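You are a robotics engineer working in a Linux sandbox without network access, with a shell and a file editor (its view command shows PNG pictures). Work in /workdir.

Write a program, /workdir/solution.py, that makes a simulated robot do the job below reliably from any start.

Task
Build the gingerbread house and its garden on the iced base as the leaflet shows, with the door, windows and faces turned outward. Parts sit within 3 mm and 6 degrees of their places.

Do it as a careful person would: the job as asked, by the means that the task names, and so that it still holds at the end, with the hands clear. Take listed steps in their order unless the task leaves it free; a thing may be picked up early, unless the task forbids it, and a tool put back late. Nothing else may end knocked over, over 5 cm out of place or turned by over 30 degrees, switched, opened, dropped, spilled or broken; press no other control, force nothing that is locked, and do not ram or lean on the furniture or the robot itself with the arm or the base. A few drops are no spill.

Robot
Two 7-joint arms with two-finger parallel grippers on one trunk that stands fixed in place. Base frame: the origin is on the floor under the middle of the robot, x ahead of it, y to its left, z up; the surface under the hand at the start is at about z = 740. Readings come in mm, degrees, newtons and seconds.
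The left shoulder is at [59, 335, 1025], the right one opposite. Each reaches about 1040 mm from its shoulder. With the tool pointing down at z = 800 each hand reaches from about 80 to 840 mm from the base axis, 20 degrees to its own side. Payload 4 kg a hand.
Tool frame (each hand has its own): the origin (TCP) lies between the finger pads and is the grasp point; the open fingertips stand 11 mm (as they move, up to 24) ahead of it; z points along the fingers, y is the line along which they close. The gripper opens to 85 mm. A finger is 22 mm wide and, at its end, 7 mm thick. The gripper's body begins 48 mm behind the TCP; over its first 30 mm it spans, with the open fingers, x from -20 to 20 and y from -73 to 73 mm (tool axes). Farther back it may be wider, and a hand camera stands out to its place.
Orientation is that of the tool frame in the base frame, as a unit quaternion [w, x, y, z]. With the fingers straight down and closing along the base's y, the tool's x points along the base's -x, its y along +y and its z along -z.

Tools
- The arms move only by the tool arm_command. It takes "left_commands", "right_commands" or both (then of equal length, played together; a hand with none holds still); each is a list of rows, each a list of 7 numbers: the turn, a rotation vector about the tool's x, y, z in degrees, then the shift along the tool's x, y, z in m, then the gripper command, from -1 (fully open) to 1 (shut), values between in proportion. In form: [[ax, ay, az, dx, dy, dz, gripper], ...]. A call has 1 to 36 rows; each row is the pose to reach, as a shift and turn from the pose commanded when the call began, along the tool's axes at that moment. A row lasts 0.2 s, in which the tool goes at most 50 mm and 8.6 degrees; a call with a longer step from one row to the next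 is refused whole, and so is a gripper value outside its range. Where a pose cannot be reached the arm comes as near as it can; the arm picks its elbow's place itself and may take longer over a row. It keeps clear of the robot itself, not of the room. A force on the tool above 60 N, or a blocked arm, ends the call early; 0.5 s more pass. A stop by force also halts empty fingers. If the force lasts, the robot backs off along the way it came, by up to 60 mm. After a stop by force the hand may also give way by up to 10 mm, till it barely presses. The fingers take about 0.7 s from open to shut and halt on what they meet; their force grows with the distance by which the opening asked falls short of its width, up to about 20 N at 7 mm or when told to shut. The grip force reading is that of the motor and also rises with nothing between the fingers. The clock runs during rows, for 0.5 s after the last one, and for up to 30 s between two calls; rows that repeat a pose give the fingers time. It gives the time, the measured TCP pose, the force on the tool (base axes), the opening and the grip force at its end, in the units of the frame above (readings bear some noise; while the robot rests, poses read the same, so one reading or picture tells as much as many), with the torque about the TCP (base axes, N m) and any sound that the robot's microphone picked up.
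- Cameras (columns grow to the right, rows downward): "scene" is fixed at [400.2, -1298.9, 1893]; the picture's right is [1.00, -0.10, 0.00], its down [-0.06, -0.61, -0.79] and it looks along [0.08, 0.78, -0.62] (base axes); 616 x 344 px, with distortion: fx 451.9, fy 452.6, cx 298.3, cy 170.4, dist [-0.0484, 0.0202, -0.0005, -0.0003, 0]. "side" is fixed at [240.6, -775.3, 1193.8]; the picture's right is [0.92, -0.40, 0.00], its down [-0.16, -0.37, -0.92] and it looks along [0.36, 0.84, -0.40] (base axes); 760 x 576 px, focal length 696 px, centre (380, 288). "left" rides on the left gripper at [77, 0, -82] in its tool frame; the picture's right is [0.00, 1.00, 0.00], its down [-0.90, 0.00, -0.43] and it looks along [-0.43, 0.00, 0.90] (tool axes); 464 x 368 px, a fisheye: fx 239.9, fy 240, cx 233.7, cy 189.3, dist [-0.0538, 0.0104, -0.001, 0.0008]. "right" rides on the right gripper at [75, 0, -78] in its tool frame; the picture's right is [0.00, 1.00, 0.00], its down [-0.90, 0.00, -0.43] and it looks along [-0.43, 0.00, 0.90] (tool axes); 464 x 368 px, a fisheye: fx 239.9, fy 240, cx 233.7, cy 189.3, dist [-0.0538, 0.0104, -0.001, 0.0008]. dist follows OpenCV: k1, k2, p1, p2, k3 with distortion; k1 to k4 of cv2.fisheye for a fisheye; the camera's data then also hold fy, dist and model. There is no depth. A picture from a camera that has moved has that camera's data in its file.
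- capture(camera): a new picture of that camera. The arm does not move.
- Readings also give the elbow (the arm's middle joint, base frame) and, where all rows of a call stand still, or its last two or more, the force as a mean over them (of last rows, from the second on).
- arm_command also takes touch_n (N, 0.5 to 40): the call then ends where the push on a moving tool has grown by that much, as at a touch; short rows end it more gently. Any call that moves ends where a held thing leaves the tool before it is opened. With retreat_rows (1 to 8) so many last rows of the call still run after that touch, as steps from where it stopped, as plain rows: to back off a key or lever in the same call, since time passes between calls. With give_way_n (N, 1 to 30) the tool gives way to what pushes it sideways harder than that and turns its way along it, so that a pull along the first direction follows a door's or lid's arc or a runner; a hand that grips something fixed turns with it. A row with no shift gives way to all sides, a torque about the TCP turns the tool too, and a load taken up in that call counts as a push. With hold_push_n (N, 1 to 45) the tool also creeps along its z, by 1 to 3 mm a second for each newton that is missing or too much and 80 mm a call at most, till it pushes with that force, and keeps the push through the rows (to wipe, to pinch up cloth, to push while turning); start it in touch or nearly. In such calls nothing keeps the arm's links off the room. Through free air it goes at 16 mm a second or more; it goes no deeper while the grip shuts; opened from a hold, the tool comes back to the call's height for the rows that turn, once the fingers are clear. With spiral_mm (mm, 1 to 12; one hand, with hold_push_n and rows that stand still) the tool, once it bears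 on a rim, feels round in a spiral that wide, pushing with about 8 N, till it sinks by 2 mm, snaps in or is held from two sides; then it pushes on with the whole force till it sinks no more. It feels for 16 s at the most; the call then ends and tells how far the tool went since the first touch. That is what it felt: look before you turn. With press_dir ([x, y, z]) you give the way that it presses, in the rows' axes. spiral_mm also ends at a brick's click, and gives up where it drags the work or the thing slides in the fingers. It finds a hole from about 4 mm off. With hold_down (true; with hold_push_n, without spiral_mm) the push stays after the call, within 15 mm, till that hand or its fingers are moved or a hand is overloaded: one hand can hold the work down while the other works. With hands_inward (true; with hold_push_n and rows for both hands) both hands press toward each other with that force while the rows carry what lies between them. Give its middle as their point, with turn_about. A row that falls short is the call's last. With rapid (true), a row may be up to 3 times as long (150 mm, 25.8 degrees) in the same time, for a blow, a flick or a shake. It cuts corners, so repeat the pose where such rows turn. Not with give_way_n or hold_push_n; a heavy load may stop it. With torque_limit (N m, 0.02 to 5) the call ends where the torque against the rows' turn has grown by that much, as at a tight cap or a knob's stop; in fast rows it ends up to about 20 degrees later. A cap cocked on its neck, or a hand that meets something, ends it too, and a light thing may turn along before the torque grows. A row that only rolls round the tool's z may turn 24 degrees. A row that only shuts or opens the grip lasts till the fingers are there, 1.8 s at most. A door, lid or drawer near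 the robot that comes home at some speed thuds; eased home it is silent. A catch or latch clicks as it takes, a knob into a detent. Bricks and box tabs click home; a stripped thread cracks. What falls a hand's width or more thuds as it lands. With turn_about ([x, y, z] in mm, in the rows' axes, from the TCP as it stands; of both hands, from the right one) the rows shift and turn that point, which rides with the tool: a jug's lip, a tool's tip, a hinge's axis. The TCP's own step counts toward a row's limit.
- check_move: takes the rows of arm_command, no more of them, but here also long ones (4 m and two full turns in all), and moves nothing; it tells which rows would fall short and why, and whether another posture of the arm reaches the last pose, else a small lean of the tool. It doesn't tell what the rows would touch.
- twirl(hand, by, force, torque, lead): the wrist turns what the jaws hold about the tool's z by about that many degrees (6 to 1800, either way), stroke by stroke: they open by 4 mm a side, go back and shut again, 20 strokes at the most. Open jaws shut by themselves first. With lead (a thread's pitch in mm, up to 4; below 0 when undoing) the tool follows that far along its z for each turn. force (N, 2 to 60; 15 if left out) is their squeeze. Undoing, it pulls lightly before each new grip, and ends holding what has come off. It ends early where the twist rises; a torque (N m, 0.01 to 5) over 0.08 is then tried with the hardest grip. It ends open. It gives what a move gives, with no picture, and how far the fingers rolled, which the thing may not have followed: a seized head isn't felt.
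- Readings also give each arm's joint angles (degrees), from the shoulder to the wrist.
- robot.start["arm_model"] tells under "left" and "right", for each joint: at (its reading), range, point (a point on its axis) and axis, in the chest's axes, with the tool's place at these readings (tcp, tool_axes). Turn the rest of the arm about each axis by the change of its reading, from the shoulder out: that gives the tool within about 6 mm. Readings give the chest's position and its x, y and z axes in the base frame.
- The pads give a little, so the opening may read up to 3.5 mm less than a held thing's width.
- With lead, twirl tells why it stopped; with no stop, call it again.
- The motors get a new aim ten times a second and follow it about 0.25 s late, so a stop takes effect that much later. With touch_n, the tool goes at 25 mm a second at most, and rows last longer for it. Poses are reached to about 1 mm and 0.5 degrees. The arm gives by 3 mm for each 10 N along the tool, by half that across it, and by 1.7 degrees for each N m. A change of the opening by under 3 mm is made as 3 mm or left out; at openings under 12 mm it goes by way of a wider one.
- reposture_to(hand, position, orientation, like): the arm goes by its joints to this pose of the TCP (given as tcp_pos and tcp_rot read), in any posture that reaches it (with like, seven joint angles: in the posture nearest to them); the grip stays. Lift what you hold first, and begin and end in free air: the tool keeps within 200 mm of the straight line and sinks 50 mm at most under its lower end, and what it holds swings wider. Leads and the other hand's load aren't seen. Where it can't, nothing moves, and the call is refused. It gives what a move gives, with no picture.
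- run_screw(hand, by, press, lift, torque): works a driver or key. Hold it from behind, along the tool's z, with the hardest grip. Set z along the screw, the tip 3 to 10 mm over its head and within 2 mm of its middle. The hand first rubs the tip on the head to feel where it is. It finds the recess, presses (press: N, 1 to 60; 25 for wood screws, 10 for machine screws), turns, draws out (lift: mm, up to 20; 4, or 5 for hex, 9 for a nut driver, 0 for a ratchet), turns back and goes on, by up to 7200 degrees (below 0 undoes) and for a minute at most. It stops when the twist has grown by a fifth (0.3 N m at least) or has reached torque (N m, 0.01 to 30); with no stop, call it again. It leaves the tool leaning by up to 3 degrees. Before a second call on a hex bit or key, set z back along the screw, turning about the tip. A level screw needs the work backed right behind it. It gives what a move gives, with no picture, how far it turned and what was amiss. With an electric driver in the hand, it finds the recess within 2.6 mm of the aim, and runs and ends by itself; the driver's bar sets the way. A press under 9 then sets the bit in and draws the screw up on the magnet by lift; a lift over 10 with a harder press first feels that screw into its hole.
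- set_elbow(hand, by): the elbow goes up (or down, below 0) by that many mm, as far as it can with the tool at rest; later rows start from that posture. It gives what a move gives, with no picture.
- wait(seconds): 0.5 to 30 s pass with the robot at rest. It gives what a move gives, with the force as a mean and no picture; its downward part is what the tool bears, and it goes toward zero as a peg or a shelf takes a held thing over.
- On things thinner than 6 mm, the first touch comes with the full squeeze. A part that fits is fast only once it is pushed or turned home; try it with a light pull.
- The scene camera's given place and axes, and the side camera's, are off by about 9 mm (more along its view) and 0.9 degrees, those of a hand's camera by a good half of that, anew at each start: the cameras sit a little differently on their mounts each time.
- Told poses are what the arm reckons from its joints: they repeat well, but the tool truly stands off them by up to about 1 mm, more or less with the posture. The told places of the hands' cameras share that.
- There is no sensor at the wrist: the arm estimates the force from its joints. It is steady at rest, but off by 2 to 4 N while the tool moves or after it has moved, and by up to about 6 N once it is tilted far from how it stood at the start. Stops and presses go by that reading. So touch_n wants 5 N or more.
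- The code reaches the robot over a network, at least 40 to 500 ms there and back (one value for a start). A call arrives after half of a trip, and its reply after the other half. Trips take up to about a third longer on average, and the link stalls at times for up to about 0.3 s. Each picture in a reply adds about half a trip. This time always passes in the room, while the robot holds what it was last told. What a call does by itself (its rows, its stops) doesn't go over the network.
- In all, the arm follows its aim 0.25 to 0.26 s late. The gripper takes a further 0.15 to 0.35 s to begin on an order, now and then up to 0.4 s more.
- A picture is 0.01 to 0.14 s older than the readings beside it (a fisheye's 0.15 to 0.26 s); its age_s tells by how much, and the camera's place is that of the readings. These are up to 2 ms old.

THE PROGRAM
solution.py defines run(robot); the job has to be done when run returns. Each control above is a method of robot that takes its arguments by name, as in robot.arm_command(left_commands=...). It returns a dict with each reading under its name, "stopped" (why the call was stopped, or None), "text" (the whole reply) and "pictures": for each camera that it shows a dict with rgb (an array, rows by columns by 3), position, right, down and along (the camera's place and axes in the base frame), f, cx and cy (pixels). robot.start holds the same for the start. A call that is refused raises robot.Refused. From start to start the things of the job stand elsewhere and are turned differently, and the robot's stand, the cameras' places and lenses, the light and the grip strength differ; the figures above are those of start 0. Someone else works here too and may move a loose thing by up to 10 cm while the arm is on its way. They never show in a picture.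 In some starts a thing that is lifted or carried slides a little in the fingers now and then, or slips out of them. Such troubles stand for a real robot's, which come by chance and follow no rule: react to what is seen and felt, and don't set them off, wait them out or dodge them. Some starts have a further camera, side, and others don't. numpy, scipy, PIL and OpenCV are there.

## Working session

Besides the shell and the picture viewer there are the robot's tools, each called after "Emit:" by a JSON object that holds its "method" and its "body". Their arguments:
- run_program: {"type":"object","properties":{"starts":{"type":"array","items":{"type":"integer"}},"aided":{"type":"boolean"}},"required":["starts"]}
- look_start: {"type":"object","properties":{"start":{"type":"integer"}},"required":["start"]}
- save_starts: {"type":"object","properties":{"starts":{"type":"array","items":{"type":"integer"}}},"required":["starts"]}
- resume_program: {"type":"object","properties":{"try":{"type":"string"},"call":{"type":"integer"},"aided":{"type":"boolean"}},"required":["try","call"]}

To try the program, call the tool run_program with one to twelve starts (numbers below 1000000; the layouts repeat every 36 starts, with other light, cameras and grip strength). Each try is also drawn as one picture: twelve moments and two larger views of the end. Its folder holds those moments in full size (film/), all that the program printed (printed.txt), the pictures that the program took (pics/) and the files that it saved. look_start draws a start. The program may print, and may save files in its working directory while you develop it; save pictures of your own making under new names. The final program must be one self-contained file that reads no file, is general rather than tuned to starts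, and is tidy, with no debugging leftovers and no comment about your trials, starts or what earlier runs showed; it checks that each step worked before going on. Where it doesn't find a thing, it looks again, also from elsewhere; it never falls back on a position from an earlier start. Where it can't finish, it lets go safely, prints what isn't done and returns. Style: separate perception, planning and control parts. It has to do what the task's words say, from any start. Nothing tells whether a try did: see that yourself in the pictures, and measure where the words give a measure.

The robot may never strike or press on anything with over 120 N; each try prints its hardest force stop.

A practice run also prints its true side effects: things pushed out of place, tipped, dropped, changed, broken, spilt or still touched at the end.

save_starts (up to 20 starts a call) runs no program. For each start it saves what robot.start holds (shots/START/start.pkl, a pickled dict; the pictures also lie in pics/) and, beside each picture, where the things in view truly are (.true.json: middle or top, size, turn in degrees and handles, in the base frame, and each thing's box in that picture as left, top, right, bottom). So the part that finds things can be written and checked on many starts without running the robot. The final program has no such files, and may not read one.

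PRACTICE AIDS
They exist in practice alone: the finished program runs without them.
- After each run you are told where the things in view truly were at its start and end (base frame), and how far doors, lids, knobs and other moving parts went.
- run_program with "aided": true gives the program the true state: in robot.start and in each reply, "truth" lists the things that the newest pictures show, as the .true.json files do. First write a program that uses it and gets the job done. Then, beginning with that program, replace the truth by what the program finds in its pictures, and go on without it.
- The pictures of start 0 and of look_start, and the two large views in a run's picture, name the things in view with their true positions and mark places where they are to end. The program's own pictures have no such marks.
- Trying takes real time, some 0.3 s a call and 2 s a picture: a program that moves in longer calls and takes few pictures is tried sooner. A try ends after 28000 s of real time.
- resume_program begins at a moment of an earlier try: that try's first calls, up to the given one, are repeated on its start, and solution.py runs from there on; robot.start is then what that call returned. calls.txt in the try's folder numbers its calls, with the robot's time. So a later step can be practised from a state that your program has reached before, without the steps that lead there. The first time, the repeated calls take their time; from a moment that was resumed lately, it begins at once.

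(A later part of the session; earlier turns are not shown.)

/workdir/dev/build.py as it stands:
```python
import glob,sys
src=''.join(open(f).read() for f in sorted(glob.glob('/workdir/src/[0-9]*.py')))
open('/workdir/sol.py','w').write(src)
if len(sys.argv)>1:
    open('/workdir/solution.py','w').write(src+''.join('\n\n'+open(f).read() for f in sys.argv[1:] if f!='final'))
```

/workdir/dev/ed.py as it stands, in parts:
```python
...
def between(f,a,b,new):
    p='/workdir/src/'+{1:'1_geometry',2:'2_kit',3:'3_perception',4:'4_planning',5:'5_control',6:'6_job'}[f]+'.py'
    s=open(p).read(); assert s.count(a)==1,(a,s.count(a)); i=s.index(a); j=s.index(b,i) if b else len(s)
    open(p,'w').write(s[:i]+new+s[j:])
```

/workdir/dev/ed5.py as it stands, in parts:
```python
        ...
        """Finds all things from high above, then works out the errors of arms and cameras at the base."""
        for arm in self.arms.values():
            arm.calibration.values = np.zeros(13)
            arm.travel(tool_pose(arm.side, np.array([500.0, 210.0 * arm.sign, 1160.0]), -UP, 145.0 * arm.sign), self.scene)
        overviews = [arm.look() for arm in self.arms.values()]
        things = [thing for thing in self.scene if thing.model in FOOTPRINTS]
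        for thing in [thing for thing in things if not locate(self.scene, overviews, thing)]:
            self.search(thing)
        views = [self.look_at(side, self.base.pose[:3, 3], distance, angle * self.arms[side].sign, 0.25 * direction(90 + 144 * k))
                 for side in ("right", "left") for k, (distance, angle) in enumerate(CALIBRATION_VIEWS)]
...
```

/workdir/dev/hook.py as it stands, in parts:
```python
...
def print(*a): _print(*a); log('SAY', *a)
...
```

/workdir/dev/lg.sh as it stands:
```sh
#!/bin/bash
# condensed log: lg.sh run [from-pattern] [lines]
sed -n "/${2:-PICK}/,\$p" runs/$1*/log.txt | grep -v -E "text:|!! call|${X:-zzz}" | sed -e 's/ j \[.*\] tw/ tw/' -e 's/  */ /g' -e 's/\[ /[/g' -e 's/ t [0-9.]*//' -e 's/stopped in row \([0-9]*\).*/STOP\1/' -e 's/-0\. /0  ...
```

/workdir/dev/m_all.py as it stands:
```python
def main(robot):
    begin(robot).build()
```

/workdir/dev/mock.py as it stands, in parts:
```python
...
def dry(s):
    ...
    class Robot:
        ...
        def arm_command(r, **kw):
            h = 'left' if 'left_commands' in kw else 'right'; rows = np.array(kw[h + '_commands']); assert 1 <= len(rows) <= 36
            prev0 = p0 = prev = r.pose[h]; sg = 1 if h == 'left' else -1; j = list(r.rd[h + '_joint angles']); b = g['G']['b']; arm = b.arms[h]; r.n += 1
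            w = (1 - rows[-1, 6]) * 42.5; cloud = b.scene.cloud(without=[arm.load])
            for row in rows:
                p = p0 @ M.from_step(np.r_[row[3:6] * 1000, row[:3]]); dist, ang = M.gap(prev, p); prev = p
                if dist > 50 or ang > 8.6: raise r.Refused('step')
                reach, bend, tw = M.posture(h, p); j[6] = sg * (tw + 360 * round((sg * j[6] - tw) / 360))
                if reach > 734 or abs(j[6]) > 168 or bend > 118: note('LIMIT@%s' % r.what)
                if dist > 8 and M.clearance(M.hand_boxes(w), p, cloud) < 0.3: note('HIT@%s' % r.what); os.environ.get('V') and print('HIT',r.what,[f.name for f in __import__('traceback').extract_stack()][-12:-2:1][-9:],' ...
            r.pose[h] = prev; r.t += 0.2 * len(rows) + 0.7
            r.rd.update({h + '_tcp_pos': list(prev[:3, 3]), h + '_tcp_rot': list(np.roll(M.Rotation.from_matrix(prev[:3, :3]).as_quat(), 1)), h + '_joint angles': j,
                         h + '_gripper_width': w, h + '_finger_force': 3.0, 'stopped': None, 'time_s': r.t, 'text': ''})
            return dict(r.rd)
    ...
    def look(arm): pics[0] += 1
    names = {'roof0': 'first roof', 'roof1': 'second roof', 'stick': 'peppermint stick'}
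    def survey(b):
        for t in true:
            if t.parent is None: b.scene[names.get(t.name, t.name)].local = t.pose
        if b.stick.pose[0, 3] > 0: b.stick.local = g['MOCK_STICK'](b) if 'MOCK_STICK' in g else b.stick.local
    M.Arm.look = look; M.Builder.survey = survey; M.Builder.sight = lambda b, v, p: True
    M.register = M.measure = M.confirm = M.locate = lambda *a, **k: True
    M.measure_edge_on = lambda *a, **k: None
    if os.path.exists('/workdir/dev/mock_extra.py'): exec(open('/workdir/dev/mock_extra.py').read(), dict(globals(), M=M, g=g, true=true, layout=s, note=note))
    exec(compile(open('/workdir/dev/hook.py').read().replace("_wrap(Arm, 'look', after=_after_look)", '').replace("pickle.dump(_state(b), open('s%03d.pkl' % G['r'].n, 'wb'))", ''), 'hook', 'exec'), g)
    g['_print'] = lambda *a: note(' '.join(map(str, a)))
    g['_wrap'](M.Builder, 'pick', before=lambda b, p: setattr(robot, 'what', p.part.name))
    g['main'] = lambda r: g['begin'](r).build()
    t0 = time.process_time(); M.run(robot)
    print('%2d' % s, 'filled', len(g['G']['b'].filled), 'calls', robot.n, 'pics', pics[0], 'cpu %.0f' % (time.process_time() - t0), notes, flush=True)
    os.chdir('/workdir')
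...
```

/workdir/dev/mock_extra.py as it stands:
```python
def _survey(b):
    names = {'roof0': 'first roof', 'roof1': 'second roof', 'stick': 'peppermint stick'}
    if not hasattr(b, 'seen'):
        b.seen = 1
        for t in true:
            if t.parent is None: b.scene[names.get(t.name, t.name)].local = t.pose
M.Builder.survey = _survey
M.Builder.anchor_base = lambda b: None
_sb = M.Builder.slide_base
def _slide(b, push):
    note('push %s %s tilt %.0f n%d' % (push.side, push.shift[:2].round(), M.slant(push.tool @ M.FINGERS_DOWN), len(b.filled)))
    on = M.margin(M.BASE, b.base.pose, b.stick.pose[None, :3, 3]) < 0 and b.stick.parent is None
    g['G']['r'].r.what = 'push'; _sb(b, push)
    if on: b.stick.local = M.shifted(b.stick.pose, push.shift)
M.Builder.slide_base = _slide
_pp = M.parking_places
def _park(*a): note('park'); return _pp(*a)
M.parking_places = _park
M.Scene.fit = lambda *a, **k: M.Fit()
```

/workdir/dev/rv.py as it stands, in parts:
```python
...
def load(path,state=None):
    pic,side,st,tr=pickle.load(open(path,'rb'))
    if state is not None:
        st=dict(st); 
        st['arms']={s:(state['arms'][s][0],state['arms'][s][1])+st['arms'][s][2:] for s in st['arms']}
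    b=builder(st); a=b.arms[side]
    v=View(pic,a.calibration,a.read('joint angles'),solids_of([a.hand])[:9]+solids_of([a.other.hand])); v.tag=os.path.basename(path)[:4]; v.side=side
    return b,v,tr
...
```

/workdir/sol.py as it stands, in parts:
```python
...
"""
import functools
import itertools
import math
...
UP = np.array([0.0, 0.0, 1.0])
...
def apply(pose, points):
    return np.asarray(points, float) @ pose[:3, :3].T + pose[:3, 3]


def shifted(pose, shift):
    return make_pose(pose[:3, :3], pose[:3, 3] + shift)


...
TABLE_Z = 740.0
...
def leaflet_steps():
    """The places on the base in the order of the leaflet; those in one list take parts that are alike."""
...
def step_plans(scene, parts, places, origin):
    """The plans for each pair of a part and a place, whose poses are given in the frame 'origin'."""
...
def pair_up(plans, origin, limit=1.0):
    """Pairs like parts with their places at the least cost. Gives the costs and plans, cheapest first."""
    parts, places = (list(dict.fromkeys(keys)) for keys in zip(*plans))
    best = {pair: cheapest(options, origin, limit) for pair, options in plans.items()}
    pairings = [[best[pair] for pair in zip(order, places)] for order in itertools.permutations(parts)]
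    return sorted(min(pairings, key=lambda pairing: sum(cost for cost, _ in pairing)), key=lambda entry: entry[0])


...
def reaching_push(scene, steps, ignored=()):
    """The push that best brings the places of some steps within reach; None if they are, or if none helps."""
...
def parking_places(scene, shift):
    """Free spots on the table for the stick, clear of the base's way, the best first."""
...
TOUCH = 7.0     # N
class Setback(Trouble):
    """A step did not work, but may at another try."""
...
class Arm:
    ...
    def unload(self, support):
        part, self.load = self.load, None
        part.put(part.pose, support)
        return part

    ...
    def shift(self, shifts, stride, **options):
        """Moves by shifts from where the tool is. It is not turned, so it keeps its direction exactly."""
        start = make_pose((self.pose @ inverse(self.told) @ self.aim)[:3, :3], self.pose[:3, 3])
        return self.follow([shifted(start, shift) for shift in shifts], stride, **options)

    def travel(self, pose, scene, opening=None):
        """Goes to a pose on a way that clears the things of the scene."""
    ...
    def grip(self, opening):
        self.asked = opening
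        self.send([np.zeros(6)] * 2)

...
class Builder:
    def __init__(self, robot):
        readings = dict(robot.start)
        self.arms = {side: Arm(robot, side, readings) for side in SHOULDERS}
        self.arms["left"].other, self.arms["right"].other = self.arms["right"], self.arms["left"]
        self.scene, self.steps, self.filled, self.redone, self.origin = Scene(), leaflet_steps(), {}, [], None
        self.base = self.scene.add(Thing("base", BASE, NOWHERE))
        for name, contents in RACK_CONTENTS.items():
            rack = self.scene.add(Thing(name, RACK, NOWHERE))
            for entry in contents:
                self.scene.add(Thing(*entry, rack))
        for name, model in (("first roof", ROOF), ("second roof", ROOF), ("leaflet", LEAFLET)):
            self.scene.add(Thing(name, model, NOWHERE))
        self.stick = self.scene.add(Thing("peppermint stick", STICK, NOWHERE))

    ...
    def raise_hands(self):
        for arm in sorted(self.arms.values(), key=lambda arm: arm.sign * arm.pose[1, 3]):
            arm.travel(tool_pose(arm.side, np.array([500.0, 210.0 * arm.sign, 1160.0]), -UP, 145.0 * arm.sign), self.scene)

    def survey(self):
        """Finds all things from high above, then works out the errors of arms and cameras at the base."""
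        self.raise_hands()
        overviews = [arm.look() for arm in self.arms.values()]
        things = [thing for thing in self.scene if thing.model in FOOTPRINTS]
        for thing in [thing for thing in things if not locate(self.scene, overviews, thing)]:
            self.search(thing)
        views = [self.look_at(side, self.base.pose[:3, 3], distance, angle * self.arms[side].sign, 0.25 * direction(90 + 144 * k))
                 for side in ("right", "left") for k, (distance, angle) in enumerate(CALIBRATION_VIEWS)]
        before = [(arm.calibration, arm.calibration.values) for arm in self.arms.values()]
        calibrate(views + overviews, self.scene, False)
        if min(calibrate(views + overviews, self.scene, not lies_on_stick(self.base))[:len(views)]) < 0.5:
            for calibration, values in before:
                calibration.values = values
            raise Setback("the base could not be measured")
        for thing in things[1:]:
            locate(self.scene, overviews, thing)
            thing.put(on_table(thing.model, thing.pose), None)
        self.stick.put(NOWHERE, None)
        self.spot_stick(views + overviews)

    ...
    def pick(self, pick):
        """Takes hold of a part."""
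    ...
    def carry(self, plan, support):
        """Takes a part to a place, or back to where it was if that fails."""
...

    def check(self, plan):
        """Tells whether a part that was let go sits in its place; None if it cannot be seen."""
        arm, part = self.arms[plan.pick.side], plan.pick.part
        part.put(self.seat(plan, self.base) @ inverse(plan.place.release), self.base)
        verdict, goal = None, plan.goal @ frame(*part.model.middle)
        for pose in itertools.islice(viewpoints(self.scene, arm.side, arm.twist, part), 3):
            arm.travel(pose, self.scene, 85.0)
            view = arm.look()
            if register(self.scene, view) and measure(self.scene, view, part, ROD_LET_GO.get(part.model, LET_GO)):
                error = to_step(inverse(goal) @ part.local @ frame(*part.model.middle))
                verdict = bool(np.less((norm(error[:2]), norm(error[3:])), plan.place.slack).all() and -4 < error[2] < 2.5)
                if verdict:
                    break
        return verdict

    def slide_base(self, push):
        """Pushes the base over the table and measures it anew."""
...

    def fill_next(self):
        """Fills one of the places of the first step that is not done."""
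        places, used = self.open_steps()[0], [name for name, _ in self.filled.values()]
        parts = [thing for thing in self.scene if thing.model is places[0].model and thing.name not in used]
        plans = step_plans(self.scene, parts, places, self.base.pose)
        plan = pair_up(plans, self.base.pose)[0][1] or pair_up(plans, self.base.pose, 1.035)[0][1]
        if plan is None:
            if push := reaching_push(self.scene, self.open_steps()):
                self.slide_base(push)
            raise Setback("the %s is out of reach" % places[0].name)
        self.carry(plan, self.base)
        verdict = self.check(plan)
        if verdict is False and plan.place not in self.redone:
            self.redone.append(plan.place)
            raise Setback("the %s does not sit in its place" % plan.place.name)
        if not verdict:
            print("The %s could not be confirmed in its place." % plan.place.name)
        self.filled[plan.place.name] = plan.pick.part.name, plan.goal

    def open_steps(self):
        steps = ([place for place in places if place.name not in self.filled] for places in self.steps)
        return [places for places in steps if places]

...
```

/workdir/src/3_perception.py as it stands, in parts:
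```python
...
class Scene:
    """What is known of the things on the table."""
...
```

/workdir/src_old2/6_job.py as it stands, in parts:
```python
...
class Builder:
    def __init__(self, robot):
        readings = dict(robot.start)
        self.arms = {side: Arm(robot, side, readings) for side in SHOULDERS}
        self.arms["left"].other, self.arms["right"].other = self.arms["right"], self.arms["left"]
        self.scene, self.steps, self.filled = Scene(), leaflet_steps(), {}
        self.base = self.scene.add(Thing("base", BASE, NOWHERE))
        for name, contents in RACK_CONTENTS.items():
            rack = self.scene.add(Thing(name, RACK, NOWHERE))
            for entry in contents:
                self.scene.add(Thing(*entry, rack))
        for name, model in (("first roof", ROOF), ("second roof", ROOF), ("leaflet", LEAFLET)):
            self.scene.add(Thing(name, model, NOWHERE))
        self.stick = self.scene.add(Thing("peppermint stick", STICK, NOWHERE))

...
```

View /workdir/v/a.png

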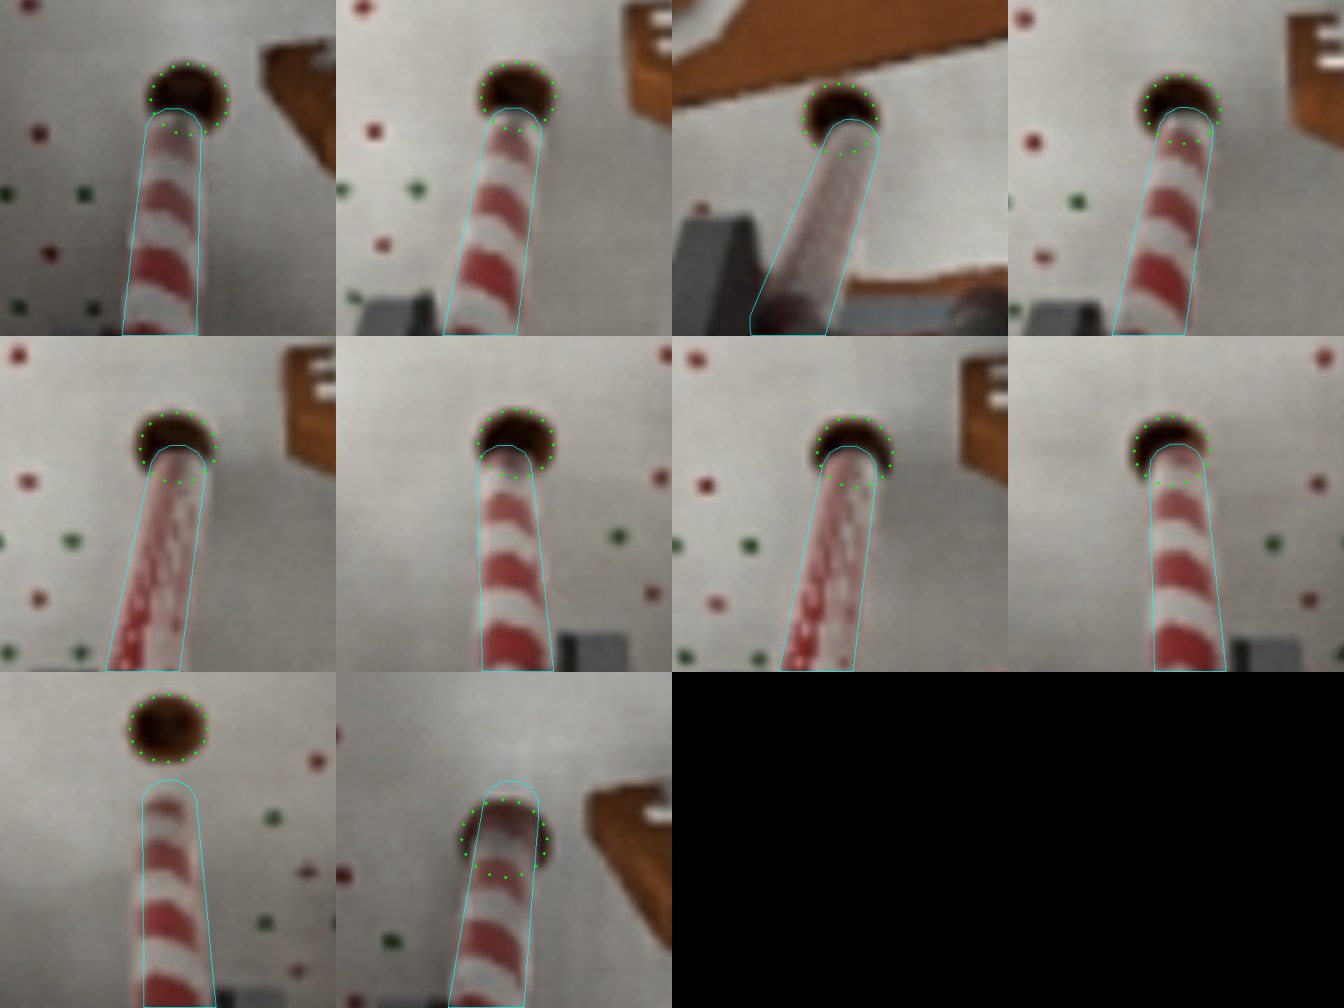

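```bash
cd /workdir && cat > /tmp/ed19.py <<'E'
from dev.ed import *
sub(1,'import functools\n','import contextlib\nimport functools\n')
sub(6,"self.scene, self.steps, self.filled, self.redone, self.origin = Scene(), leaflet_steps(), {}, [], None",
      "self.scene, self.steps, self.filled = Scene(), leaflet_steps(), {}\n        self.origin = None      # where the part in the hand came from\n        self.misplaced = None   # a part and its place, while it is being set again")
between(6,'    def fill_next(self):','    def open_steps','''    def best_plan(self, parts, places):
        plans = step_plans(self.scene, parts, places, self.base.pose)
        return pair_up(plans, self.base.pose)[0][1] or pair_up(plans, self.base.pose, 1.035)[0][1]

    def fill_next(self):
        """Fills one of the places of the first step that is not done."""
        places, used = self.open_steps()[0], [name for name, _ in self.filled.values()]
        parts = [thing for thing in self.scene if thing.model is places[0].model and thing.name not in used]
        plan = self.best_plan(*self.misplaced or (parts, places))
        if plan is None:
            if push := reaching_push(self.scene, self.open_steps()):
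                self.slide_base(push)
            raise Setback("the %s is out of reach" % places[0].name)
        self.carry(plan, self.base)
        verdict, pair = self.check(plan), ([plan.pick.part], [plan.place])
        if verdict is False and not self.misplaced and self.best_plan(*pair):
            self.misplaced = pair
            raise Setback("the %s does not sit in its place" % plan.place.name)
        if not verdict:
            print("The %s could not be confirmed in its place." % plan.place.name)
        self.filled[plan.place.name], self.misplaced = (plan.pick.part.name, plan.goal), None

''')
sub(6,'''        self.raise_hands()


def run''','''        for arm in self.arms.values():
            if arm.load:
                self.set_down(arm)
        with contextlib.suppress(Trouble):
            self.raise_hands()


def run''')
sub(6,'''    def check(self, plan):''','''    def set_down(self, arm):
        """Lowers a part that can go nowhere onto a free spot of the table, or else onto what lies under it."""
        def drop():
            return UP * (TABLE_Z - apply(arm.load.pose, arm.load.model.cloud)[:, 2].min())

        with contextlib.suppress(Trouble):
            across = (parking_places(self.scene, np.zeros(3))[0].poses[0] - arm.load.pose)[:3, 3] * (1, 1, 0)
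            arm.travel(shifted(arm.pose, across + drop() + UP * 25), self.scene)
        with contextlib.suppress(Trouble):
            if arm.load:
                arm.shift([drop()], 3.5, touch_n=TOUCH)
                arm.unload(None)
            arm.grip(arm.opening + 12)
            arm.shift([UP * 40], 8)

    def check(self, plan):''')
E
python /tmp/ed19.py; python dev/build.py; sed -i 's/M.measure_edge_on = lambda/M.measure_stem = M.measure_edge_on = lambda/' dev/mock.py; (python -m dev.mock 1 2 3 5 6 7 8 9 10 11 13 14 15 16 18 19 > /tmp/f1.txt 2>&1 & python -m dev.mock 21 22 23 24 25 26 27 28 29 30 31 32 33 34 35 > /tmp/f2.txt 2>&1; wait; cat /tmp/f1.txt /tmp/f2.txt | cut -c1-250)
```

```text
Traceback (most recent call last):
  File "/workdir/dev/mock.py", line 52, in <module>
    for s in sys.argv[1:]: dry(int(s))
                           ~~~^^^^^^^^
  File "/workdir/dev/mock.py", line 44, in dry
    exec(compile(open('/workdir/dev/hook.py').read().replace("_wrap(Arm, 'look', after=_after_look)", '').replace("pickle.dump(_state(b), open('s%03d.pkl' % G['r'].n, 'wb'))", ''), 'hook', 'exec'), g)
         ~~~~~~~^^^^^^^^^^^^^^^^^^^^^^^^^^^^^^^^^^^^^^^^^^^^^^^^^^^^^^^^^^^^^^^^^^^^^^^^^^^^^^^^^^^^^^^^^^^^^^^^^^^^^^^^^^^^^^^^^^^^^^^^^^^^^^^^^^^^^^^^^^^^^^^^^^^^^^^^^^^^^^^^^^^^^^^^^^^^^^^^^^^^
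  File "hook", line 78
    ; log(what, 'call', G['r'].n, *[(x.side, x.shift.round()) for x in a if isinstance(x, Push)])
    ^
SyntaxError: invalid syntax
Traceback (most recent call last):
  File "/workdir/dev/mock.py", line 52, in <module>
    for s in sys.argv[1:]: dry(int(s))
                           ~~~^^^^^^^^
  File "/workdir/dev/mock.py", line 44, in dry
    exec(compile(open('/workdir/dev/hook.py').read().replace("_wrap(Arm, 'look', after=_after_look)", '').replace("pickle.dump(_state(b), open('s%03d.pkl' % G['r'].n, 'wb'))", ''), 'hook', 'exec'), g)
         ~~~~~~~^^^^^^^^^^^^^^^^^^^^^^^^^^^^^^^^^^^^^^^^^^^^^^^^^^^^^^^^^^^^^^^^^^^^^^^^^^^^^^^^^^^^^^^^^^^^^^^^^^^^^^^^^^^^^^^^^^^^^^^^^^^^^^^^^^^^^^^^^^^^^^^^^^^^^^^^^^^^^^^^^^^^^^^^^^^^^^^^^^^^
  File "hook", line 78
    ; log(what, 'call', G['r'].n, *[(x.side, x.shift.round()) for x in a if isinstance(x, Push)])
    ^
SyntaxError: invalid syntax
```

```bash
cd /workdir && sed -i "s/'wb'))\", '')/'wb'))\", 'pass')/" dev/mock.py; (python -m dev.mock 1 2 3 5 6 7 8 9 10 11 13 14 15 16 18 19 > /tmp/f1.txt 2>&1 & python -m dev.mock 21 22 23 24 25 26 27 28 29 30 31 32 33 34 35 > /tmp/f2.txt 2>&1; wait; cat /tmp/f1.txt /tmp/f2.txt | cut -c1-250)
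```

```text
Still running in the background as job /tmp/bash_jobs.1000/7eda10324bff (pid 10576).
```

```bash
cat /tmp/f1.txt /tmp/f2.txt | cut -c1-250
```

```text
 1 filled 13 calls 242 pics 57 cpu 45 ['Setback: the hand missed the front cane.', 'Stopped: the hand missed the front cane. Not done: right cane, left cane.']
 2 filled 13 calls 252 pics 59 cpu 43 ['park', 'Setback: the hand missed the rear cane.', 'Stopped: the hand missed the rear cane. Not done: right cane, left cane.']
 3 filled 13 calls 256 pics 59 cpu 51 ['park', 'Setback: the hand missed the rear cane.', 'Stopped: the hand missed the rear cane. Not done: right cane, left cane.']
 5 filled 13 calls 255 pics 59 cpu 38 ['park', 'Setback: the hand missed the rear cane.', 'Stopped: the hand missed the rear cane. Not done: right cane, left cane.']
 6 filled 13 calls 257 pics 59 cpu 40 ['park', 'Setback: the hand missed the front cane.', 'Stopped: the hand missed the front cane. Not done: right cane, left cane.']
 7 filled 13 calls 252 pics 59 cpu 40 ['park', 'LIMIT@peppermint stick', 'Setback: the hand missed the rear cane.', 'Stopped: the hand missed the rear cane. Not done: right cane, left cane.']
 8 filled 13 calls 253 pics 59 cpu 42 ['park', 'Setback: the hand missed the rear cane.', 'Stopped: the hand missed the rear cane. Not done: right cane, left cane.']
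 9 filled 13 calls 258 pics 60 cpu 65 ['park', 'push left [-9. -8.] tilt 0 n0', 'Setback: the hand missed the rear cane.', 'Stopped: the hand missed the rear cane. Not done: right cane, left cane.']
10 filled 13 calls 253 pics 59 cpu 44 ['park', 'Setback: the hand missed the front cane.', 'Stopped: the hand missed the front cane. Not done: right cane, left cane.']
11 filled 13 calls 258 pics 60 cpu 53 ['park', 'push right [-72.  -4.] tilt 24 n0', 'Setback: the hand missed the rear cane.', 'Stopped: the hand missed the rear cane. Not done: right cane, left cane.']
13 filled 13 calls 259 pics 60 cpu 61 ['park', 'push left [-24.  -3.] tilt 0 n0', 'Setback: the hand missed the rear cane.', 'Stopped: the hand missed the rear cane. Not done: right cane, left cane.']
14 filled 13 calls 260 pics 59 cpu 48 ['park', 'LIMIT@peppermint stick', 'Setback: the hand missed the front cane.', 'Stopped: the hand missed the front cane. Not done: right cane, left cane.']
15 filled 13 calls 259 pics 59 cpu 43 ['park', 'Setback: the hand missed the rear cane.', 'Stopped: the hand missed the rear cane. Not done: right cane, left cane.']
16 filled 13 calls 254 pics 59 cpu 40 ['park', 'Setback: the hand missed the rear cane.', 'Stopped: the hand missed the rear cane. Not done: right cane, left cane.']
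18 filled 13 calls 262 pics 59 cpu 37 ['park', 'LIMIT@peppermint stick', 'Setback: the hand missed the rear cane.', 'Stopped: the hand missed the rear cane. Not done: right cane, left cane.']
19 filled 13 calls 249 pics 59 cpu 45 ['park', 'Setback: the hand missed the rear cane.', 'Stopped: the hand missed the rear cane. Not done: right cane, left cane.']
21 filled 13 calls 244 pics 57 cpu 45 ['Setback: the hand missed the rear cane.', 'Stopped: the hand missed the rear cane. Not done: right cane, left cane.']
22 filled 13 calls 251 pics 59 cpu 52 ['park', 'Setback: the hand missed the rear cane.', 'Stopped: the hand missed the rear cane. Not done: right cane, left cane.']
23 filled 13 calls 260 pics 60 cpu 51 ['park', 'push left [-76. -35.] tilt 24 n0', 'Setback: the hand missed the rear cane.', 'Stopped: the hand missed the rear cane. Not done: right cane, left cane.']
24 filled 13 calls 254 pics 59 cpu 49 ['park', 'Setback: the hand missed the rear cane.', 'Stopped: the hand missed the rear cane. Not done: right cane, left cane.']
25 filled 13 calls 261 pics 60 cpu 60 ['park', 'push left [-37. -75.] tilt 0 n0', 'Setback: the hand missed the rear cane.', 'Stopped: the hand missed the rear cane. Not done: right cane, left cane.']
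26 filled 13 calls 253 pics 60 cpu 69 ['park', 'push left [-44. -41.] tilt 0 n0', 'Setback: the hand missed the rear cane.', 'Stopped: the hand missed the rear cane. Not done: right cane, left cane.']
27 filled 13 calls 259 pics 60 cpu 57 ['park', 'push left [-66. -28.] tilt 12 n0', 'Setback: the hand missed the front cane.', 'Stopped: the hand missed the front cane. Not done: right cane, left cane.']
28 filled 13 calls 261 pics 60 cpu 51 ['park', 'push right [-140.   32.] tilt 24 n0', 'Setback: the hand missed the front cane.', 'Stopped: the hand missed the front cane. Not done: right cane, left cane.']
29 filled 13 calls 247 pics 59 cpu 40 ['park', 'Setback: the hand missed the front cane.', 'Stopped: the hand missed the front cane. Not done: right cane, left cane.']
30 filled 13 calls 252 pics 59 cpu 43 ['park', 'Setback: the hand missed the rear cane.', 'Stopped: the hand missed the rear cane. Not done: right cane, left cane.']
31 filled 13 calls 255 pics 60 cpu 61 ['park', 'push left [-48.   2.] tilt 24 n0', 'Setback: the hand missed the rear cane.', 'Stopped: the hand missed the rear cane. Not done: right cane, left cane.']
32 filled 13 calls 250 pics 59 cpu 40 ['park', 'Setback: the hand missed the rear cane.', 'Stopped: the hand missed the rear cane. Not done: right cane, left cane.']
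33 filled 13 calls 259 pics 60 cpu 56 ['park', 'push left [-36.  -3.] tilt 12 n0', 'Setback: the hand missed the rear cane.', 'Stopped: the hand missed the rear cane. Not done: right cane, left cane.']
34 filled 13 calls 254 pics 59 cpu 43 ['park', 'Setback: the hand missed the rear cane.', 'Stopped: the hand missed the rear cane. Not done: right cane, left cane.']
35 filled 13 calls 256 pics 60 cpu 54 ['park', 'push left [-44. -19.] tilt 12 n0', 'Setback: the hand missed the rear cane.', 'Stopped: the hand missed the rear cane. Not done: right cane, left cane.']
```

```bash
cd /workdir && sed -i "s/h + '_gripper_width': w,/h + '_gripper_width': w + (2 if 24 < w < 25 else 0),/; s/note('LIMIT@%s' % r.what)/note('LIMIT@%s' % r.what); os.environ.get('V') and print('LIMIT',r.what,[f.name for f in __import__('traceback').extract_stack()][-14:-2][-9:],p[:3,3].round(),round(reach),round(j[6]),round(bend))/" dev/mock.py; python dev/build.py dev/hook.py dev/m_all.py; (V=1 python -m dev.mock 7 14 18 > /tmp/f1.txt 2>&1 &)
```

```text
(no output)
```

Emit:
{"method": "run_program", "body": {"starts": [61,47,62,42,44,64], "aided": true}}

```text
start 61: the program ran to its end; ended at 733 s after 336 calls; force stops 0; side effects: none; picture: runs/050_start61/film.png
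truly, at the start (base frame, mm): iced gingerbread base middle [546.0, 195.0, 748.0], turned 1.0 degrees; gingerbread wall middle [659.0, 482.0, 783.0], turned -94.0 degrees; gingerbread wall middle [707.0, 479.0, 783.0], turned -94.0 degrees; gingerbread door gable middle [755.0, 475.0, 813.0], turned -94.0 degrees; gingerbread window gable middle [803.0, 472.0, 813.0], turned -94.0 degrees; gingerbread fence middle [673.0, -124.0, 770.0], turned -87.0 degrees; gingerbread fence middle [678.0, -227.0, 770.0], turned -87.0 degrees; gingerbread man middle [737.0, -102.0, 787.0], turned -87.0 degrees; snowman cookie middle [741.0, -177.0, 781.0], turned -87.0 degrees; forked tree cookie middle [802.0, -117.0, 790.0], turned -87.0 degrees; pointed tree cookie middle [808.0, -221.0, 794.0], turned -87.0 degrees; gingerbread roof middle [518.0, 461.0, 753.0], turned -163.0 degrees; candy cane middle [725.0, -258.0, 784.0], turned -87.0 degrees; gingerbread roof middle [425.0, -127.0, 753.0], turned 152.0 degrees; candy cane middle [765.0, -255.0, 784.0], turned -87.0 degrees; peppermint stick middle [495.0, 237.0, 761.0], turned -91.0 degrees
truly, at the end (base frame, mm): iced gingerbread base middle [536.0, 103.0, 748.0], turned 2.0 degrees; gingerbread wall middle [455.0, 134.0, 793.0], turned -89.0 degrees; gingerbread wall middle [555.0, 138.0, 793.0], turned 92.0 degrees; gingerbread door gable middle [507.0, 86.0, 811.0], turned 2.0 degrees; gingerbread window gable middle [504.0, 186.0, 811.0], turned -178.0 degrees; gingerbread fence middle [646.0, 14.0, 768.0], turned 2.0 degrees; gingerbread fence middle [431.0, 8.0, 768.0], turned 2.0 degrees; gingerbread man middle [578.0, 32.0, 785.0], turned 2.0 degrees; snowman cookie middle [642.0, 71.0, 779.0], turned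 2.0 degrees; forked tree cookie middle [640.0, 155.0, 788.0], turned 2.0 degrees; pointed tree cookie middle [641.0, 155.0, 804.0], turned -89.0 degrees; gingerbread roof middle [555.0, 138.0, 854.0], turned 2.0 degrees; candy cane middle [468.0, 21.0, 782.0], turned -179.0 degrees; gingerbread roof middle [456.0, 134.0, 854.0], turned -178.0 degrees; candy cane middle [537.0, 22.0, 782.0], turned -5.0 degrees; peppermint stick middle [505.0, 136.0, 884.0], turned 2.0 degrees

start 47: the program ran to its end; ended at 583 s after 253 calls; force stops 0; side effects: none; picture: runs/050_start47/film.png
truly, at the start (base frame, mm): iced gingerbread base middle [625.0, -12.0, 748.0], turned -87.0 degrees; gingerbread wall middle [701.0, 334.0, 783.0], turned -88.0 degrees; gingerbread wall middle [749.0, 335.0, 783.0], turned -88.0 degrees; gingerbread door gable middle [797.0, 337.0, 813.0], turned -88.0 degrees; gingerbread window gable middle [845.0, 338.0, 813.0], turned -88.0 degrees; gingerbread fence middle [661.0, -260.0, 770.0], turned -109.0 degrees; gingerbread fence middle [627.0, -358.0, 770.0], turned -109.0 degrees; gingerbread man middle [728.0, -264.0, 787.0], turned -109.0 degrees; snowman cookie middle [704.0, -335.0, 781.0], turned -109.0 degrees; forked tree cookie middle [784.0, -302.0, 790.0], turned -109.0 degrees; pointed tree cookie middle [750.0, -400.0, 794.0], turned -109.0 degrees; gingerbread roof middle [467.0, 309.0, 753.0], turned -41.0 degrees; candy cane middle [659.0, -404.0, 784.0], turned -109.0 degrees; gingerbread roof middle [449.0, -334.0, 753.0], turned -170.0 degrees; candy cane middle [697.0, -416.0, 784.0], turned -109.0 degrees; peppermint stick middle [567.0, 110.0, 761.0], turned -104.0 degrees
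truly, at the end (base frame, mm): iced gingerbread base middle [562.0, -15.0, 748.0], turned -87.0 degrees; gingerbread wall middle [580.0, -34.0, 819.0], turned 4.0 degrees; gingerbread wall middle [583.0, 59.0, 816.0], turned 174.0 degrees; gingerbread door gable middle [543.0, 13.0, 811.0], turned -88.0 degrees; gingerbread window gable middle [689.0, 15.0, 756.0], turned 87.0 degrees; gingerbread fence middle [661.0, -260.0, 770.0], turned -109.0 degrees; gingerbread fence middle [627.0, -358.0, 770.0], turned -109.0 degrees; gingerbread man middle [728.0, -264.0, 787.0], turned -109.0 degrees; snowman cookie middle [704.0, -335.0, 781.0], turned -109.0 degrees; forked tree cookie middle [784.0, -302.0, 790.0], turned -109.0 degrees; pointed tree cookie middle [750.0, -400.0, 794.0], turned -109.0 degrees; gingerbread roof middle [615.0, 103.0, 804.0], turned 83.0 degrees; candy cane middle [659.0, -404.0, 784.0], turned -109.0 degrees; gingerbread roof middle [449.0, -334.0, 753.0], turned -170.0 degrees; candy cane middle [697.0, -416.0, 784.0], turned -109.0 degrees; peppermint stick middle [339.0, -1.0, 745.0], turned 180.0 degrees
The window gable could not be confirmed in its place.
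The right wall could not be confirmed in its place.
The left wall could not be confirmed in its place.
Stopped: the second roof was not found. Not done: right roof, left roof, gingerbread man, snowman, forked tree, peppermint stick, right fence, left fence, pointed tree, right cane, left cane.

start 62: the program ran to its end; ended at 139 s after 60 calls; force stops 0; side effects: none; picture: runs/050_start62/film.png
truly, at the start (base frame, mm): iced gingerbread base middle [537.0, 58.0, 748.0], turned 160.0 degrees; gingerbread wall middle [622.0, 334.0, 783.0], turned -91.0 degrees; gingerbread wall middle [670.0, 333.0, 783.0], turned -91.0 degrees; gingerbread door gable middle [718.0, 332.0, 813.0], turned -91.0 degrees; gingerbread window gable middle [766.0, 332.0, 813.0], turned -91.0 degrees; gingerbread fence middle [614.0, -242.0, 770.0], turned -89.0 degrees; gingerbread fence middle [615.0, -346.0, 770.0], turned -89.0 degrees; gingerbread man middle [679.0, -223.0, 787.0], turned -89.0 degrees; snowman cookie middle [680.0, -298.0, 781.0], turned -89.0 degrees; forked tree cookie middle [744.0, -240.0, 790.0], turned -89.0 degrees; pointed tree cookie middle [745.0, -344.0, 794.0], turned -89.0 degrees; gingerbread roof middle [437.0, 413.0, 753.0], turned 118.0 degrees; candy cane middle [661.0, -378.0, 784.0], turned -89.0 degrees; gingerbread roof middle [370.0, -239.0, 753.0], turned -168.0 degrees; candy cane middle [701.0, -377.0, 784.0], turned -89.0 degrees; peppermint stick middle [717.0, 144.0, 745.0], turned -171.0 degrees
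truly, at the end (base frame, mm): iced gingerbread base middle [537.0, 58.0, 748.0], turned 160.0 degrees; gingerbread wall middle [622.0, 334.0, 783.0], turned -91.0 degrees; gingerbread wall middle [670.0, 333.0, 783.0], turned -91.0 degrees; gingerbread door gable middle [718.0, 332.0, 813.0], turned -91.0 degrees; gingerbread window gable middle [766.0, 332.0, 813.0], turned -91.0 degrees; gingerbread fence middle [614.0, -242.0, 770.0], turned -89.0 degrees; gingerbread fence middle [615.0, -346.0, 770.0], turned -89.0 degrees; gingerbread man middle [679.0, -223.0, 787.0], turned -89.0 degrees; snowman cookie middle [680.0, -298.0, 781.0], turned -89.0 degrees; forked tree cookie middle [744.0, -240.0, 790.0], turned -89.0 degrees; pointed tree cookie middle [745.0, -344.0, 794.0], turned -89.0 degrees; gingerbread roof middle [437.0, 413.0, 753.0], turned 118.0 degrees; candy cane middle [661.0, -378.0, 784.0], turned -89.0 degrees; gingerbread roof middle [370.0, -239.0, 753.0], turned -168.0 degrees; candy cane middle [701.0, -377.0, 784.0], turned -89.0 degrees; peppermint stick middle [717.0, 144.0, 745.0], turned -171.0 degrees
Stopped: the peppermint stick was not found. Not done: door gable, window gable, right wall, left wall, right roof, left roof, gingerbread man, snowman, forked tree, peppermint stick, right fence, left fence, pointed tree, right cane, left cane.

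start 42: the program ran to its end; ended at 846 s after 380 calls; force stops 0; side effects: none; picture: runs/050_start42/film.png
truly, at the start (base frame, mm): iced gingerbread base middle [646.0, 99.0, 748.0], turned -91.0 degrees; gingerbread wall middle [656.0, 405.0, 783.0], turned -85.0 degrees; gingerbread wall middle [704.0, 409.0, 783.0], turned -85.0 degrees; gingerbread door gable middle [752.0, 413.0, 813.0], turned -85.0 degrees; gingerbread window gable middle [800.0, 418.0, 813.0], turned -85.0 degrees; gingerbread fence middle [670.0, -192.0, 770.0], turned -91.0 degrees; gingerbread fence middle [668.0, -296.0, 770.0], turned -91.0 degrees; gingerbread man middle [735.0, -176.0, 787.0], turned -91.0 degrees; snowman cookie middle [734.0, -251.0, 781.0], turned -91.0 degrees; forked tree cookie middle [800.0, -195.0, 790.0], turned -91.0 degrees; pointed tree cookie middle [798.0, -299.0, 794.0], turned -91.0 degrees; gingerbread roof middle [433.0, 338.0, 753.0], turned 79.0 degrees; candy cane middle [712.0, -330.0, 784.0], turned -91.0 degrees; gingerbread roof middle [531.0, -201.0, 753.0], turned -155.0 degrees; candy cane middle [752.0, -330.0, 784.0], turned -91.0 degrees; peppermint stick middle [597.0, 185.0, 761.0], turned 141.0 degrees
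truly, at the end (base frame, mm): iced gingerbread base middle [646.0, 99.0, 748.0], turned -91.0 degrees; gingerbread wall middle [681.0, 78.0, 793.0], turned -2.0 degrees; gingerbread wall middle [684.0, 177.0, 793.0], turned 179.0 degrees; gingerbread door gable middle [634.0, 129.0, 811.0], turned -92.0 degrees; gingerbread window gable middle [734.0, 126.0, 811.0], turned 88.0 degrees; gingerbread fence middle [690.0, -300.0, 761.0], turned -102.0 degrees; gingerbread fence middle [552.0, -7.0, 768.0], turned -91.0 degrees; gingerbread man middle [573.0, 60.0, 785.0], turned -91.0 degrees; snowman cookie middle [609.0, -6.0, 779.0], turned -91.0 degrees; forked tree cookie middle [694.0, -7.0, 788.0], turned -91.0 degrees; pointed tree cookie middle [798.0, -299.0, 794.0], turned -91.0 degrees; gingerbread roof middle [687.0, 176.0, 854.0], turned 89.0 degrees; candy cane middle [712.0, -331.0, 783.0], turned -91.0 degrees; gingerbread roof middle [684.0, 78.0, 854.0], turned -91.0 degrees; candy cane middle [752.0, -332.0, 783.0], turned -91.0 degrees; peppermint stick middle [686.0, 127.0, 884.0], turned -91.0 degrees
Setback: the first fence does not go in.
Setback: the first fence does not go in.
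Setback: the first fence was not in its place.
Setback: the first fence was not in its place.
Setback: the first fence was not in its place.
Setback: the first fence was not in its place.
Stopped: the first fence was not in its place. Not done: left fence, pointed tree, right cane, left cane.

start 44: the program ran to its end; ended at 776 s after 378 calls; force stops 0; side effects: none; picture: runs/050_start44/film.png
truly, at the start (base frame, mm): iced gingerbread base middle [562.0, 20.0, 748.0], turned -3.0 degrees; gingerbread wall middle [625.0, 342.0, 783.0], turned -90.0 degrees; gingerbread wall middle [673.0, 342.0, 783.0], turned -90.0 degrees; gingerbread door gable middle [721.0, 342.0, 813.0], turned -90.0 degrees; gingerbread window gable middle [769.0, 342.0, 813.0], turned -90.0 degrees; gingerbread fence middle [616.0, -221.0, 770.0], turned -85.0 degrees; gingerbread fence middle [626.0, -325.0, 770.0], turned -85.0 degrees; gingerbread man middle [680.0, -198.0, 787.0], turned -85.0 degrees; snowman cookie middle [686.0, -272.0, 781.0], turned -85.0 degrees; forked tree cookie middle [746.0, -210.0, 790.0], turned -85.0 degrees; pointed tree cookie middle [755.0, -313.0, 794.0], turned -85.0 degrees; gingerbread roof middle [490.0, 406.0, 753.0], turned 16.0 degrees; candy cane middle [673.0, -353.0, 784.0], turned -85.0 degrees; gingerbread roof middle [423.0, -347.0, 753.0], turned 33.0 degrees; candy cane middle [713.0, -350.0, 784.0], turned -85.0 degrees; peppermint stick middle [486.0, 177.0, 754.0], turned -152.0 degrees
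truly, at the end (base frame, mm): iced gingerbread base middle [562.0, 20.0, 748.0], turned -3.0 degrees; gingerbread wall middle [485.0, 59.0, 793.0], turned -93.0 degrees; gingerbread wall middle [584.0, 54.0, 793.0], turned 87.0 degrees; gingerbread door gable middle [532.0, 7.0, 811.0], turned -3.0 degrees; gingerbread window gable middle [538.0, 106.0, 811.0], turned 177.0 degrees; gingerbread fence middle [665.0, -78.0, 768.0], turned -3.0 degrees; gingerbread fence middle [449.0, -66.0, 768.0], turned -3.0 degrees; gingerbread man middle [598.0, -54.0, 785.0], turned -3.0 degrees; snowman cookie middle [665.0, -21.0, 779.0], turned -3.0 degrees; forked tree cookie middle [670.0, 63.0, 788.0], turned -3.0 degrees; pointed tree cookie middle [670.0, 63.0, 804.0], turned 87.0 degrees; gingerbread roof middle [584.0, 53.0, 854.0], turned -3.0 degrees; candy cane middle [556.0, -63.0, 782.0], turned -11.0 degrees; gingerbread roof middle [486.0, 60.0, 854.0], turned 177.0 degrees; candy cane middle [487.0, -55.0, 782.0], turned 174.0 degrees; peppermint stick middle [535.0, 57.0, 884.0], turned -3.0 degrees
Setback: the snowman does not go in.

start 64: the program ran to its end; ended at 715 s after 481 calls; force stops 0; side effects: gb door is still touched; picture: runs/050_start64/film.png
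truly, at the start (base frame, mm): iced gingerbread base middle [613.0, -79.0, 748.0], turned 5.0 degrees; gingerbread wall middle [657.0, 215.0, 783.0], turned -93.0 degrees; gingerbread wall middle [705.0, 212.0, 783.0], turned -93.0 degrees; gingerbread door gable middle [753.0, 209.0, 813.0], turned -93.0 degrees; gingerbread window gable middle [801.0, 206.0, 813.0], turned -93.0 degrees; gingerbread fence middle [682.0, -303.0, 770.0], turned -90.0 degrees; gingerbread fence middle [682.0, -407.0, 770.0], turned -90.0 degrees; gingerbread man middle [747.0, -285.0, 787.0], turned -90.0 degrees; snowman cookie middle [747.0, -360.0, 781.0], turned -90.0 degrees; forked tree cookie middle [812.0, -303.0, 790.0], turned -90.0 degrees; pointed tree cookie middle [812.0, -407.0, 794.0], turned -90.0 degrees; gingerbread roof middle [478.0, 190.0, 753.0], turned 147.0 degrees; candy cane middle [727.0, -439.0, 784.0], turned -90.0 degrees; gingerbread roof middle [545.0, -411.0, 753.0], turned -26.0 degrees; candy cane middle [767.0, -439.0, 784.0], turned -90.0 degrees; peppermint stick middle [709.0, -203.0, 745.0], turned -89.0 degrees
truly, at the end (base frame, mm): iced gingerbread base middle [490.0, -59.0, 748.0], turned 5.0 degrees; gingerbread wall middle [657.0, 215.0, 783.0], turned -93.0 degrees; gingerbread wall middle [705.0, 212.0, 783.0], turned -93.0 degrees; gingerbread door gable middle [510.0, 211.0, 1122.0], turned -171.0 degrees; gingerbread window gable middle [808.0, 206.0, 813.0], turned -93.0 degrees; gingerbread fence middle [682.0, -303.0, 770.0], turned -90.0 degrees; gingerbread fence middle [682.0, -407.0, 770.0], turned -90.0 degrees; gingerbread man middle [747.0, -285.0, 787.0], turned -90.0 degrees; snowman cookie middle [747.0,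 -360.0, 781.0], turned -90.0 degrees; forked tree cookie middle [812.0, -303.0, 790.0], turned -90.0 degrees; pointed tree cookie middle [812.0, -407.0, 794.0], turned -90.0 degrees; gingerbread roof middle [478.0, 190.0, 753.0], turned 147.0 degrees; candy cane middle [727.0, -439.0, 784.0], turned -90.0 degrees; gingerbread roof middle [545.0, -411.0, 753.0], turned -26.0 degrees; candy cane middle [767.0, -439.0, 784.0], turned -90.0 degrees; peppermint stick middle [740.0, -39.0, 745.0], turned 0.0 degrees
Setback: the peppermint stick slipped out of the hand.
Setback: the door gable does not go in.
Setback: the door gable does not go in.
Setback: the door gable does not go in.
Setback: the door gable does not go in.
Setback: the door gable does not go in.
Stopped: the door gable has fallen over. Not done: door gable, window gable, right wall, left wall, right roof, left roof, gingerbread man, snowman, forked tree, peppermint stick, right fence, left fence, pointed tree, right cane, left cane.
```

```bash
cd /workdir; cat /tmp/f1.txt | cut -c1-260 | awk 'NR<=12'; W=170 X="fit base" dev/lg.sh 050_start47 "PICK window" 32
```

```text
LIMIT peppermint stick ['make_room', 'carry', 'g', 'g', 'pick', 'travel', 'g', 'follow', 'send'] [ 488. -384. 1048.] 544 -179 79
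LIMIT peppermint stick ['make_room', 'carry', 'g', 'g', 'pick', 'travel', 'g', 'follow', 'send'] [ 487. -374. 1042.] 539 -172 78
 7 filled 15 calls 198 pics 62 cpu 34 ['park', 'LIMIT@peppermint stick']
LIMIT peppermint stick ['g', 'g', 'pick', 'use', 'park', 'travel', 'g', 'follow', 'send'] [ 481. -379. 1016.] 520 -186 73
LIMIT peppermint stick ['g', 'g', 'pick', 'use', 'park', 'travel', 'g', 'follow', 'send'] [ 467. -413. 1026.] 518 -180 74
LIMIT peppermint stick ['g', 'g', 'pick', 'use', 'park', 'travel', 'g', 'follow', 'send'] [ 452. -448. 1037.] 520 -173 76
14 filled 15 calls 206 pics 62 cpu 33 ['park', 'LIMIT@peppermint stick']
LIMIT peppermint stick ['g', 'g', 'pick', 'use', 'park', 'travel', 'g', 'follow', 'send'] [ 538. -372. 1019.] 567 -186 77
LIMIT peppermint stick ['g', 'g', 'pick', 'use', 'park', 'travel', 'g', 'follow', 'send'] [ 518. -403. 1028.] 559 -180 77
LIMIT peppermint stick ['g', 'g', 'pick', 'use', 'park', 'travel', 'g', 'follow', 'send'] [ 498. -434. 1037.] 553 -174 78
LIMIT peppermint stick ['g', 'g', 'pick', 'use', 'park', 'travel', 'g', 'follow', 'send'] [ 479. -465. 1046.] 549 -169 79
18 filled 15 calls 209 pics 62 cpu 38 ['park', 'LIMIT@peppermint stick']
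PICK window gable left call 91 cost 5.6 lean 0 hold [40.24 -9.87 121.33 47.82 12.56 76.53] cpu 52
 move 92 left [814.12 267.66 917.81] err [0.41 0.33 0.39 -0.15 0.11 0.05] F [-0.2, 2.6, 0.2] w 30.4 0.0 tw 148 
 look v093 left
 fit wall rack 1 [-0.38 -0.52 0 0 0 -0.57] 258/294
 fit window gable 1 [0.03 0.3 -0.06 0.24 -0.06 -0.28] 144/145
 move 94 left [818.31 276.79 907.22] err [-0.36 0.28 -0.44 0.13 0.01 0.08] F [-0.1, 2.3, -0.6] w 30.4 0.1 tw 147 
 move 95 left [834.35 300.49 879.27] err [-0.08 0.5 0.25 0.11 0.15 0.02] F [-1.9, 2.5, 1.3] w 30.4 0.1 tw 148 
 grip 96 left 17.2 17.9 1.4
 grip 97 left 30 30.1 0.1
 grip 98 left 17.13 17.9 2.8
 move 99 left [834.45 301.32 894.64] err [0.19 -0.34 0.02 0.08 0.11 0.01] F [-1.3, 1.1, -1.5] w 17.9 3.4 tw 149 
PUT window gable call 99
 move 101 left [653.4 61.13 899.16] err [0.33 -0.9 0.83 0.05 0.12 -0.23] F [0.0, -0.3, -0.3] w 17.9 2.8 tw -7 
 look v102 left
 fit window gable 1 [0.76 -3.58 1.73 0.71 1.96 0.14] 48/156
 measured False window gable true ow gable [1.62 18.44 1.55] dyaw -9.0 tilt 11
 move 103 left [653.4 61.13 892.16] err [0.3 -0.45 0.26 0.19 0.18 -0.11] F [-0.6, 0.7, 1.1] w 17.9 3.5 tw -6 
 move 104 left [653.07 60.68 877.33] err [-2.06 5.4 -5.07 -0.22 0.12 -0.01] F [-1.1, -0.4, 0.5] w 17.9 2.4 tw -6 STOP6
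 look v105 left
 fit window gable 1 [0.63 0.09 -4.18 0 0.05 -0.01] 4/133
 measured False window gable true ow gable [3.1 18.38 4.32] dyaw -10.0 tilt 11
 move 106 left [653.27 60.05 899.07] err [-0.06 -0.1 -0.66 0.13 0.06 0.12] F [-1.5, -0.6, -1.9] w 17.9 2.7 tw -7 
 move 107 left [653.4 61.13 899.16] err [-0.65 -0.46 -0.19 0.22 -0.11 0.02] F [-1.4, -0.4, -0.8] w 17.9 2.5 tw -7 
 look v108 left
 fit window gable 1 [3.44 -0.65 -5.48 0.4 1.84 0.13] 38/152
 measured False window gable true ow gable [2.92 18.64 4.28] dyaw -9.6 tilt 12
 move 109 left [653.4 61.13 892.16] err [-0.44 0.12 -0.17 0.22 -0.11 0.02] F [-0.9, 1.2, 1.3] w 17.9 3.4 tw -7 
 move 110 left [653.55 60.71 877.29] err [-1.34 4.66 -4.99 -0.07 -0.02 0.21] F [-0.8, 1.0, 2.8] w 17.9 3.4 tw -6 STOP8
 look v111 left
 fit window gable 1 [0.45 0 -4.88 0 0.04 0 ] 4/130
 measured False window gable true ow gable [3.52 19.22 4.15] dyaw -9.6 tilt 12
 grip 112 left 24 24.0 0.1
```

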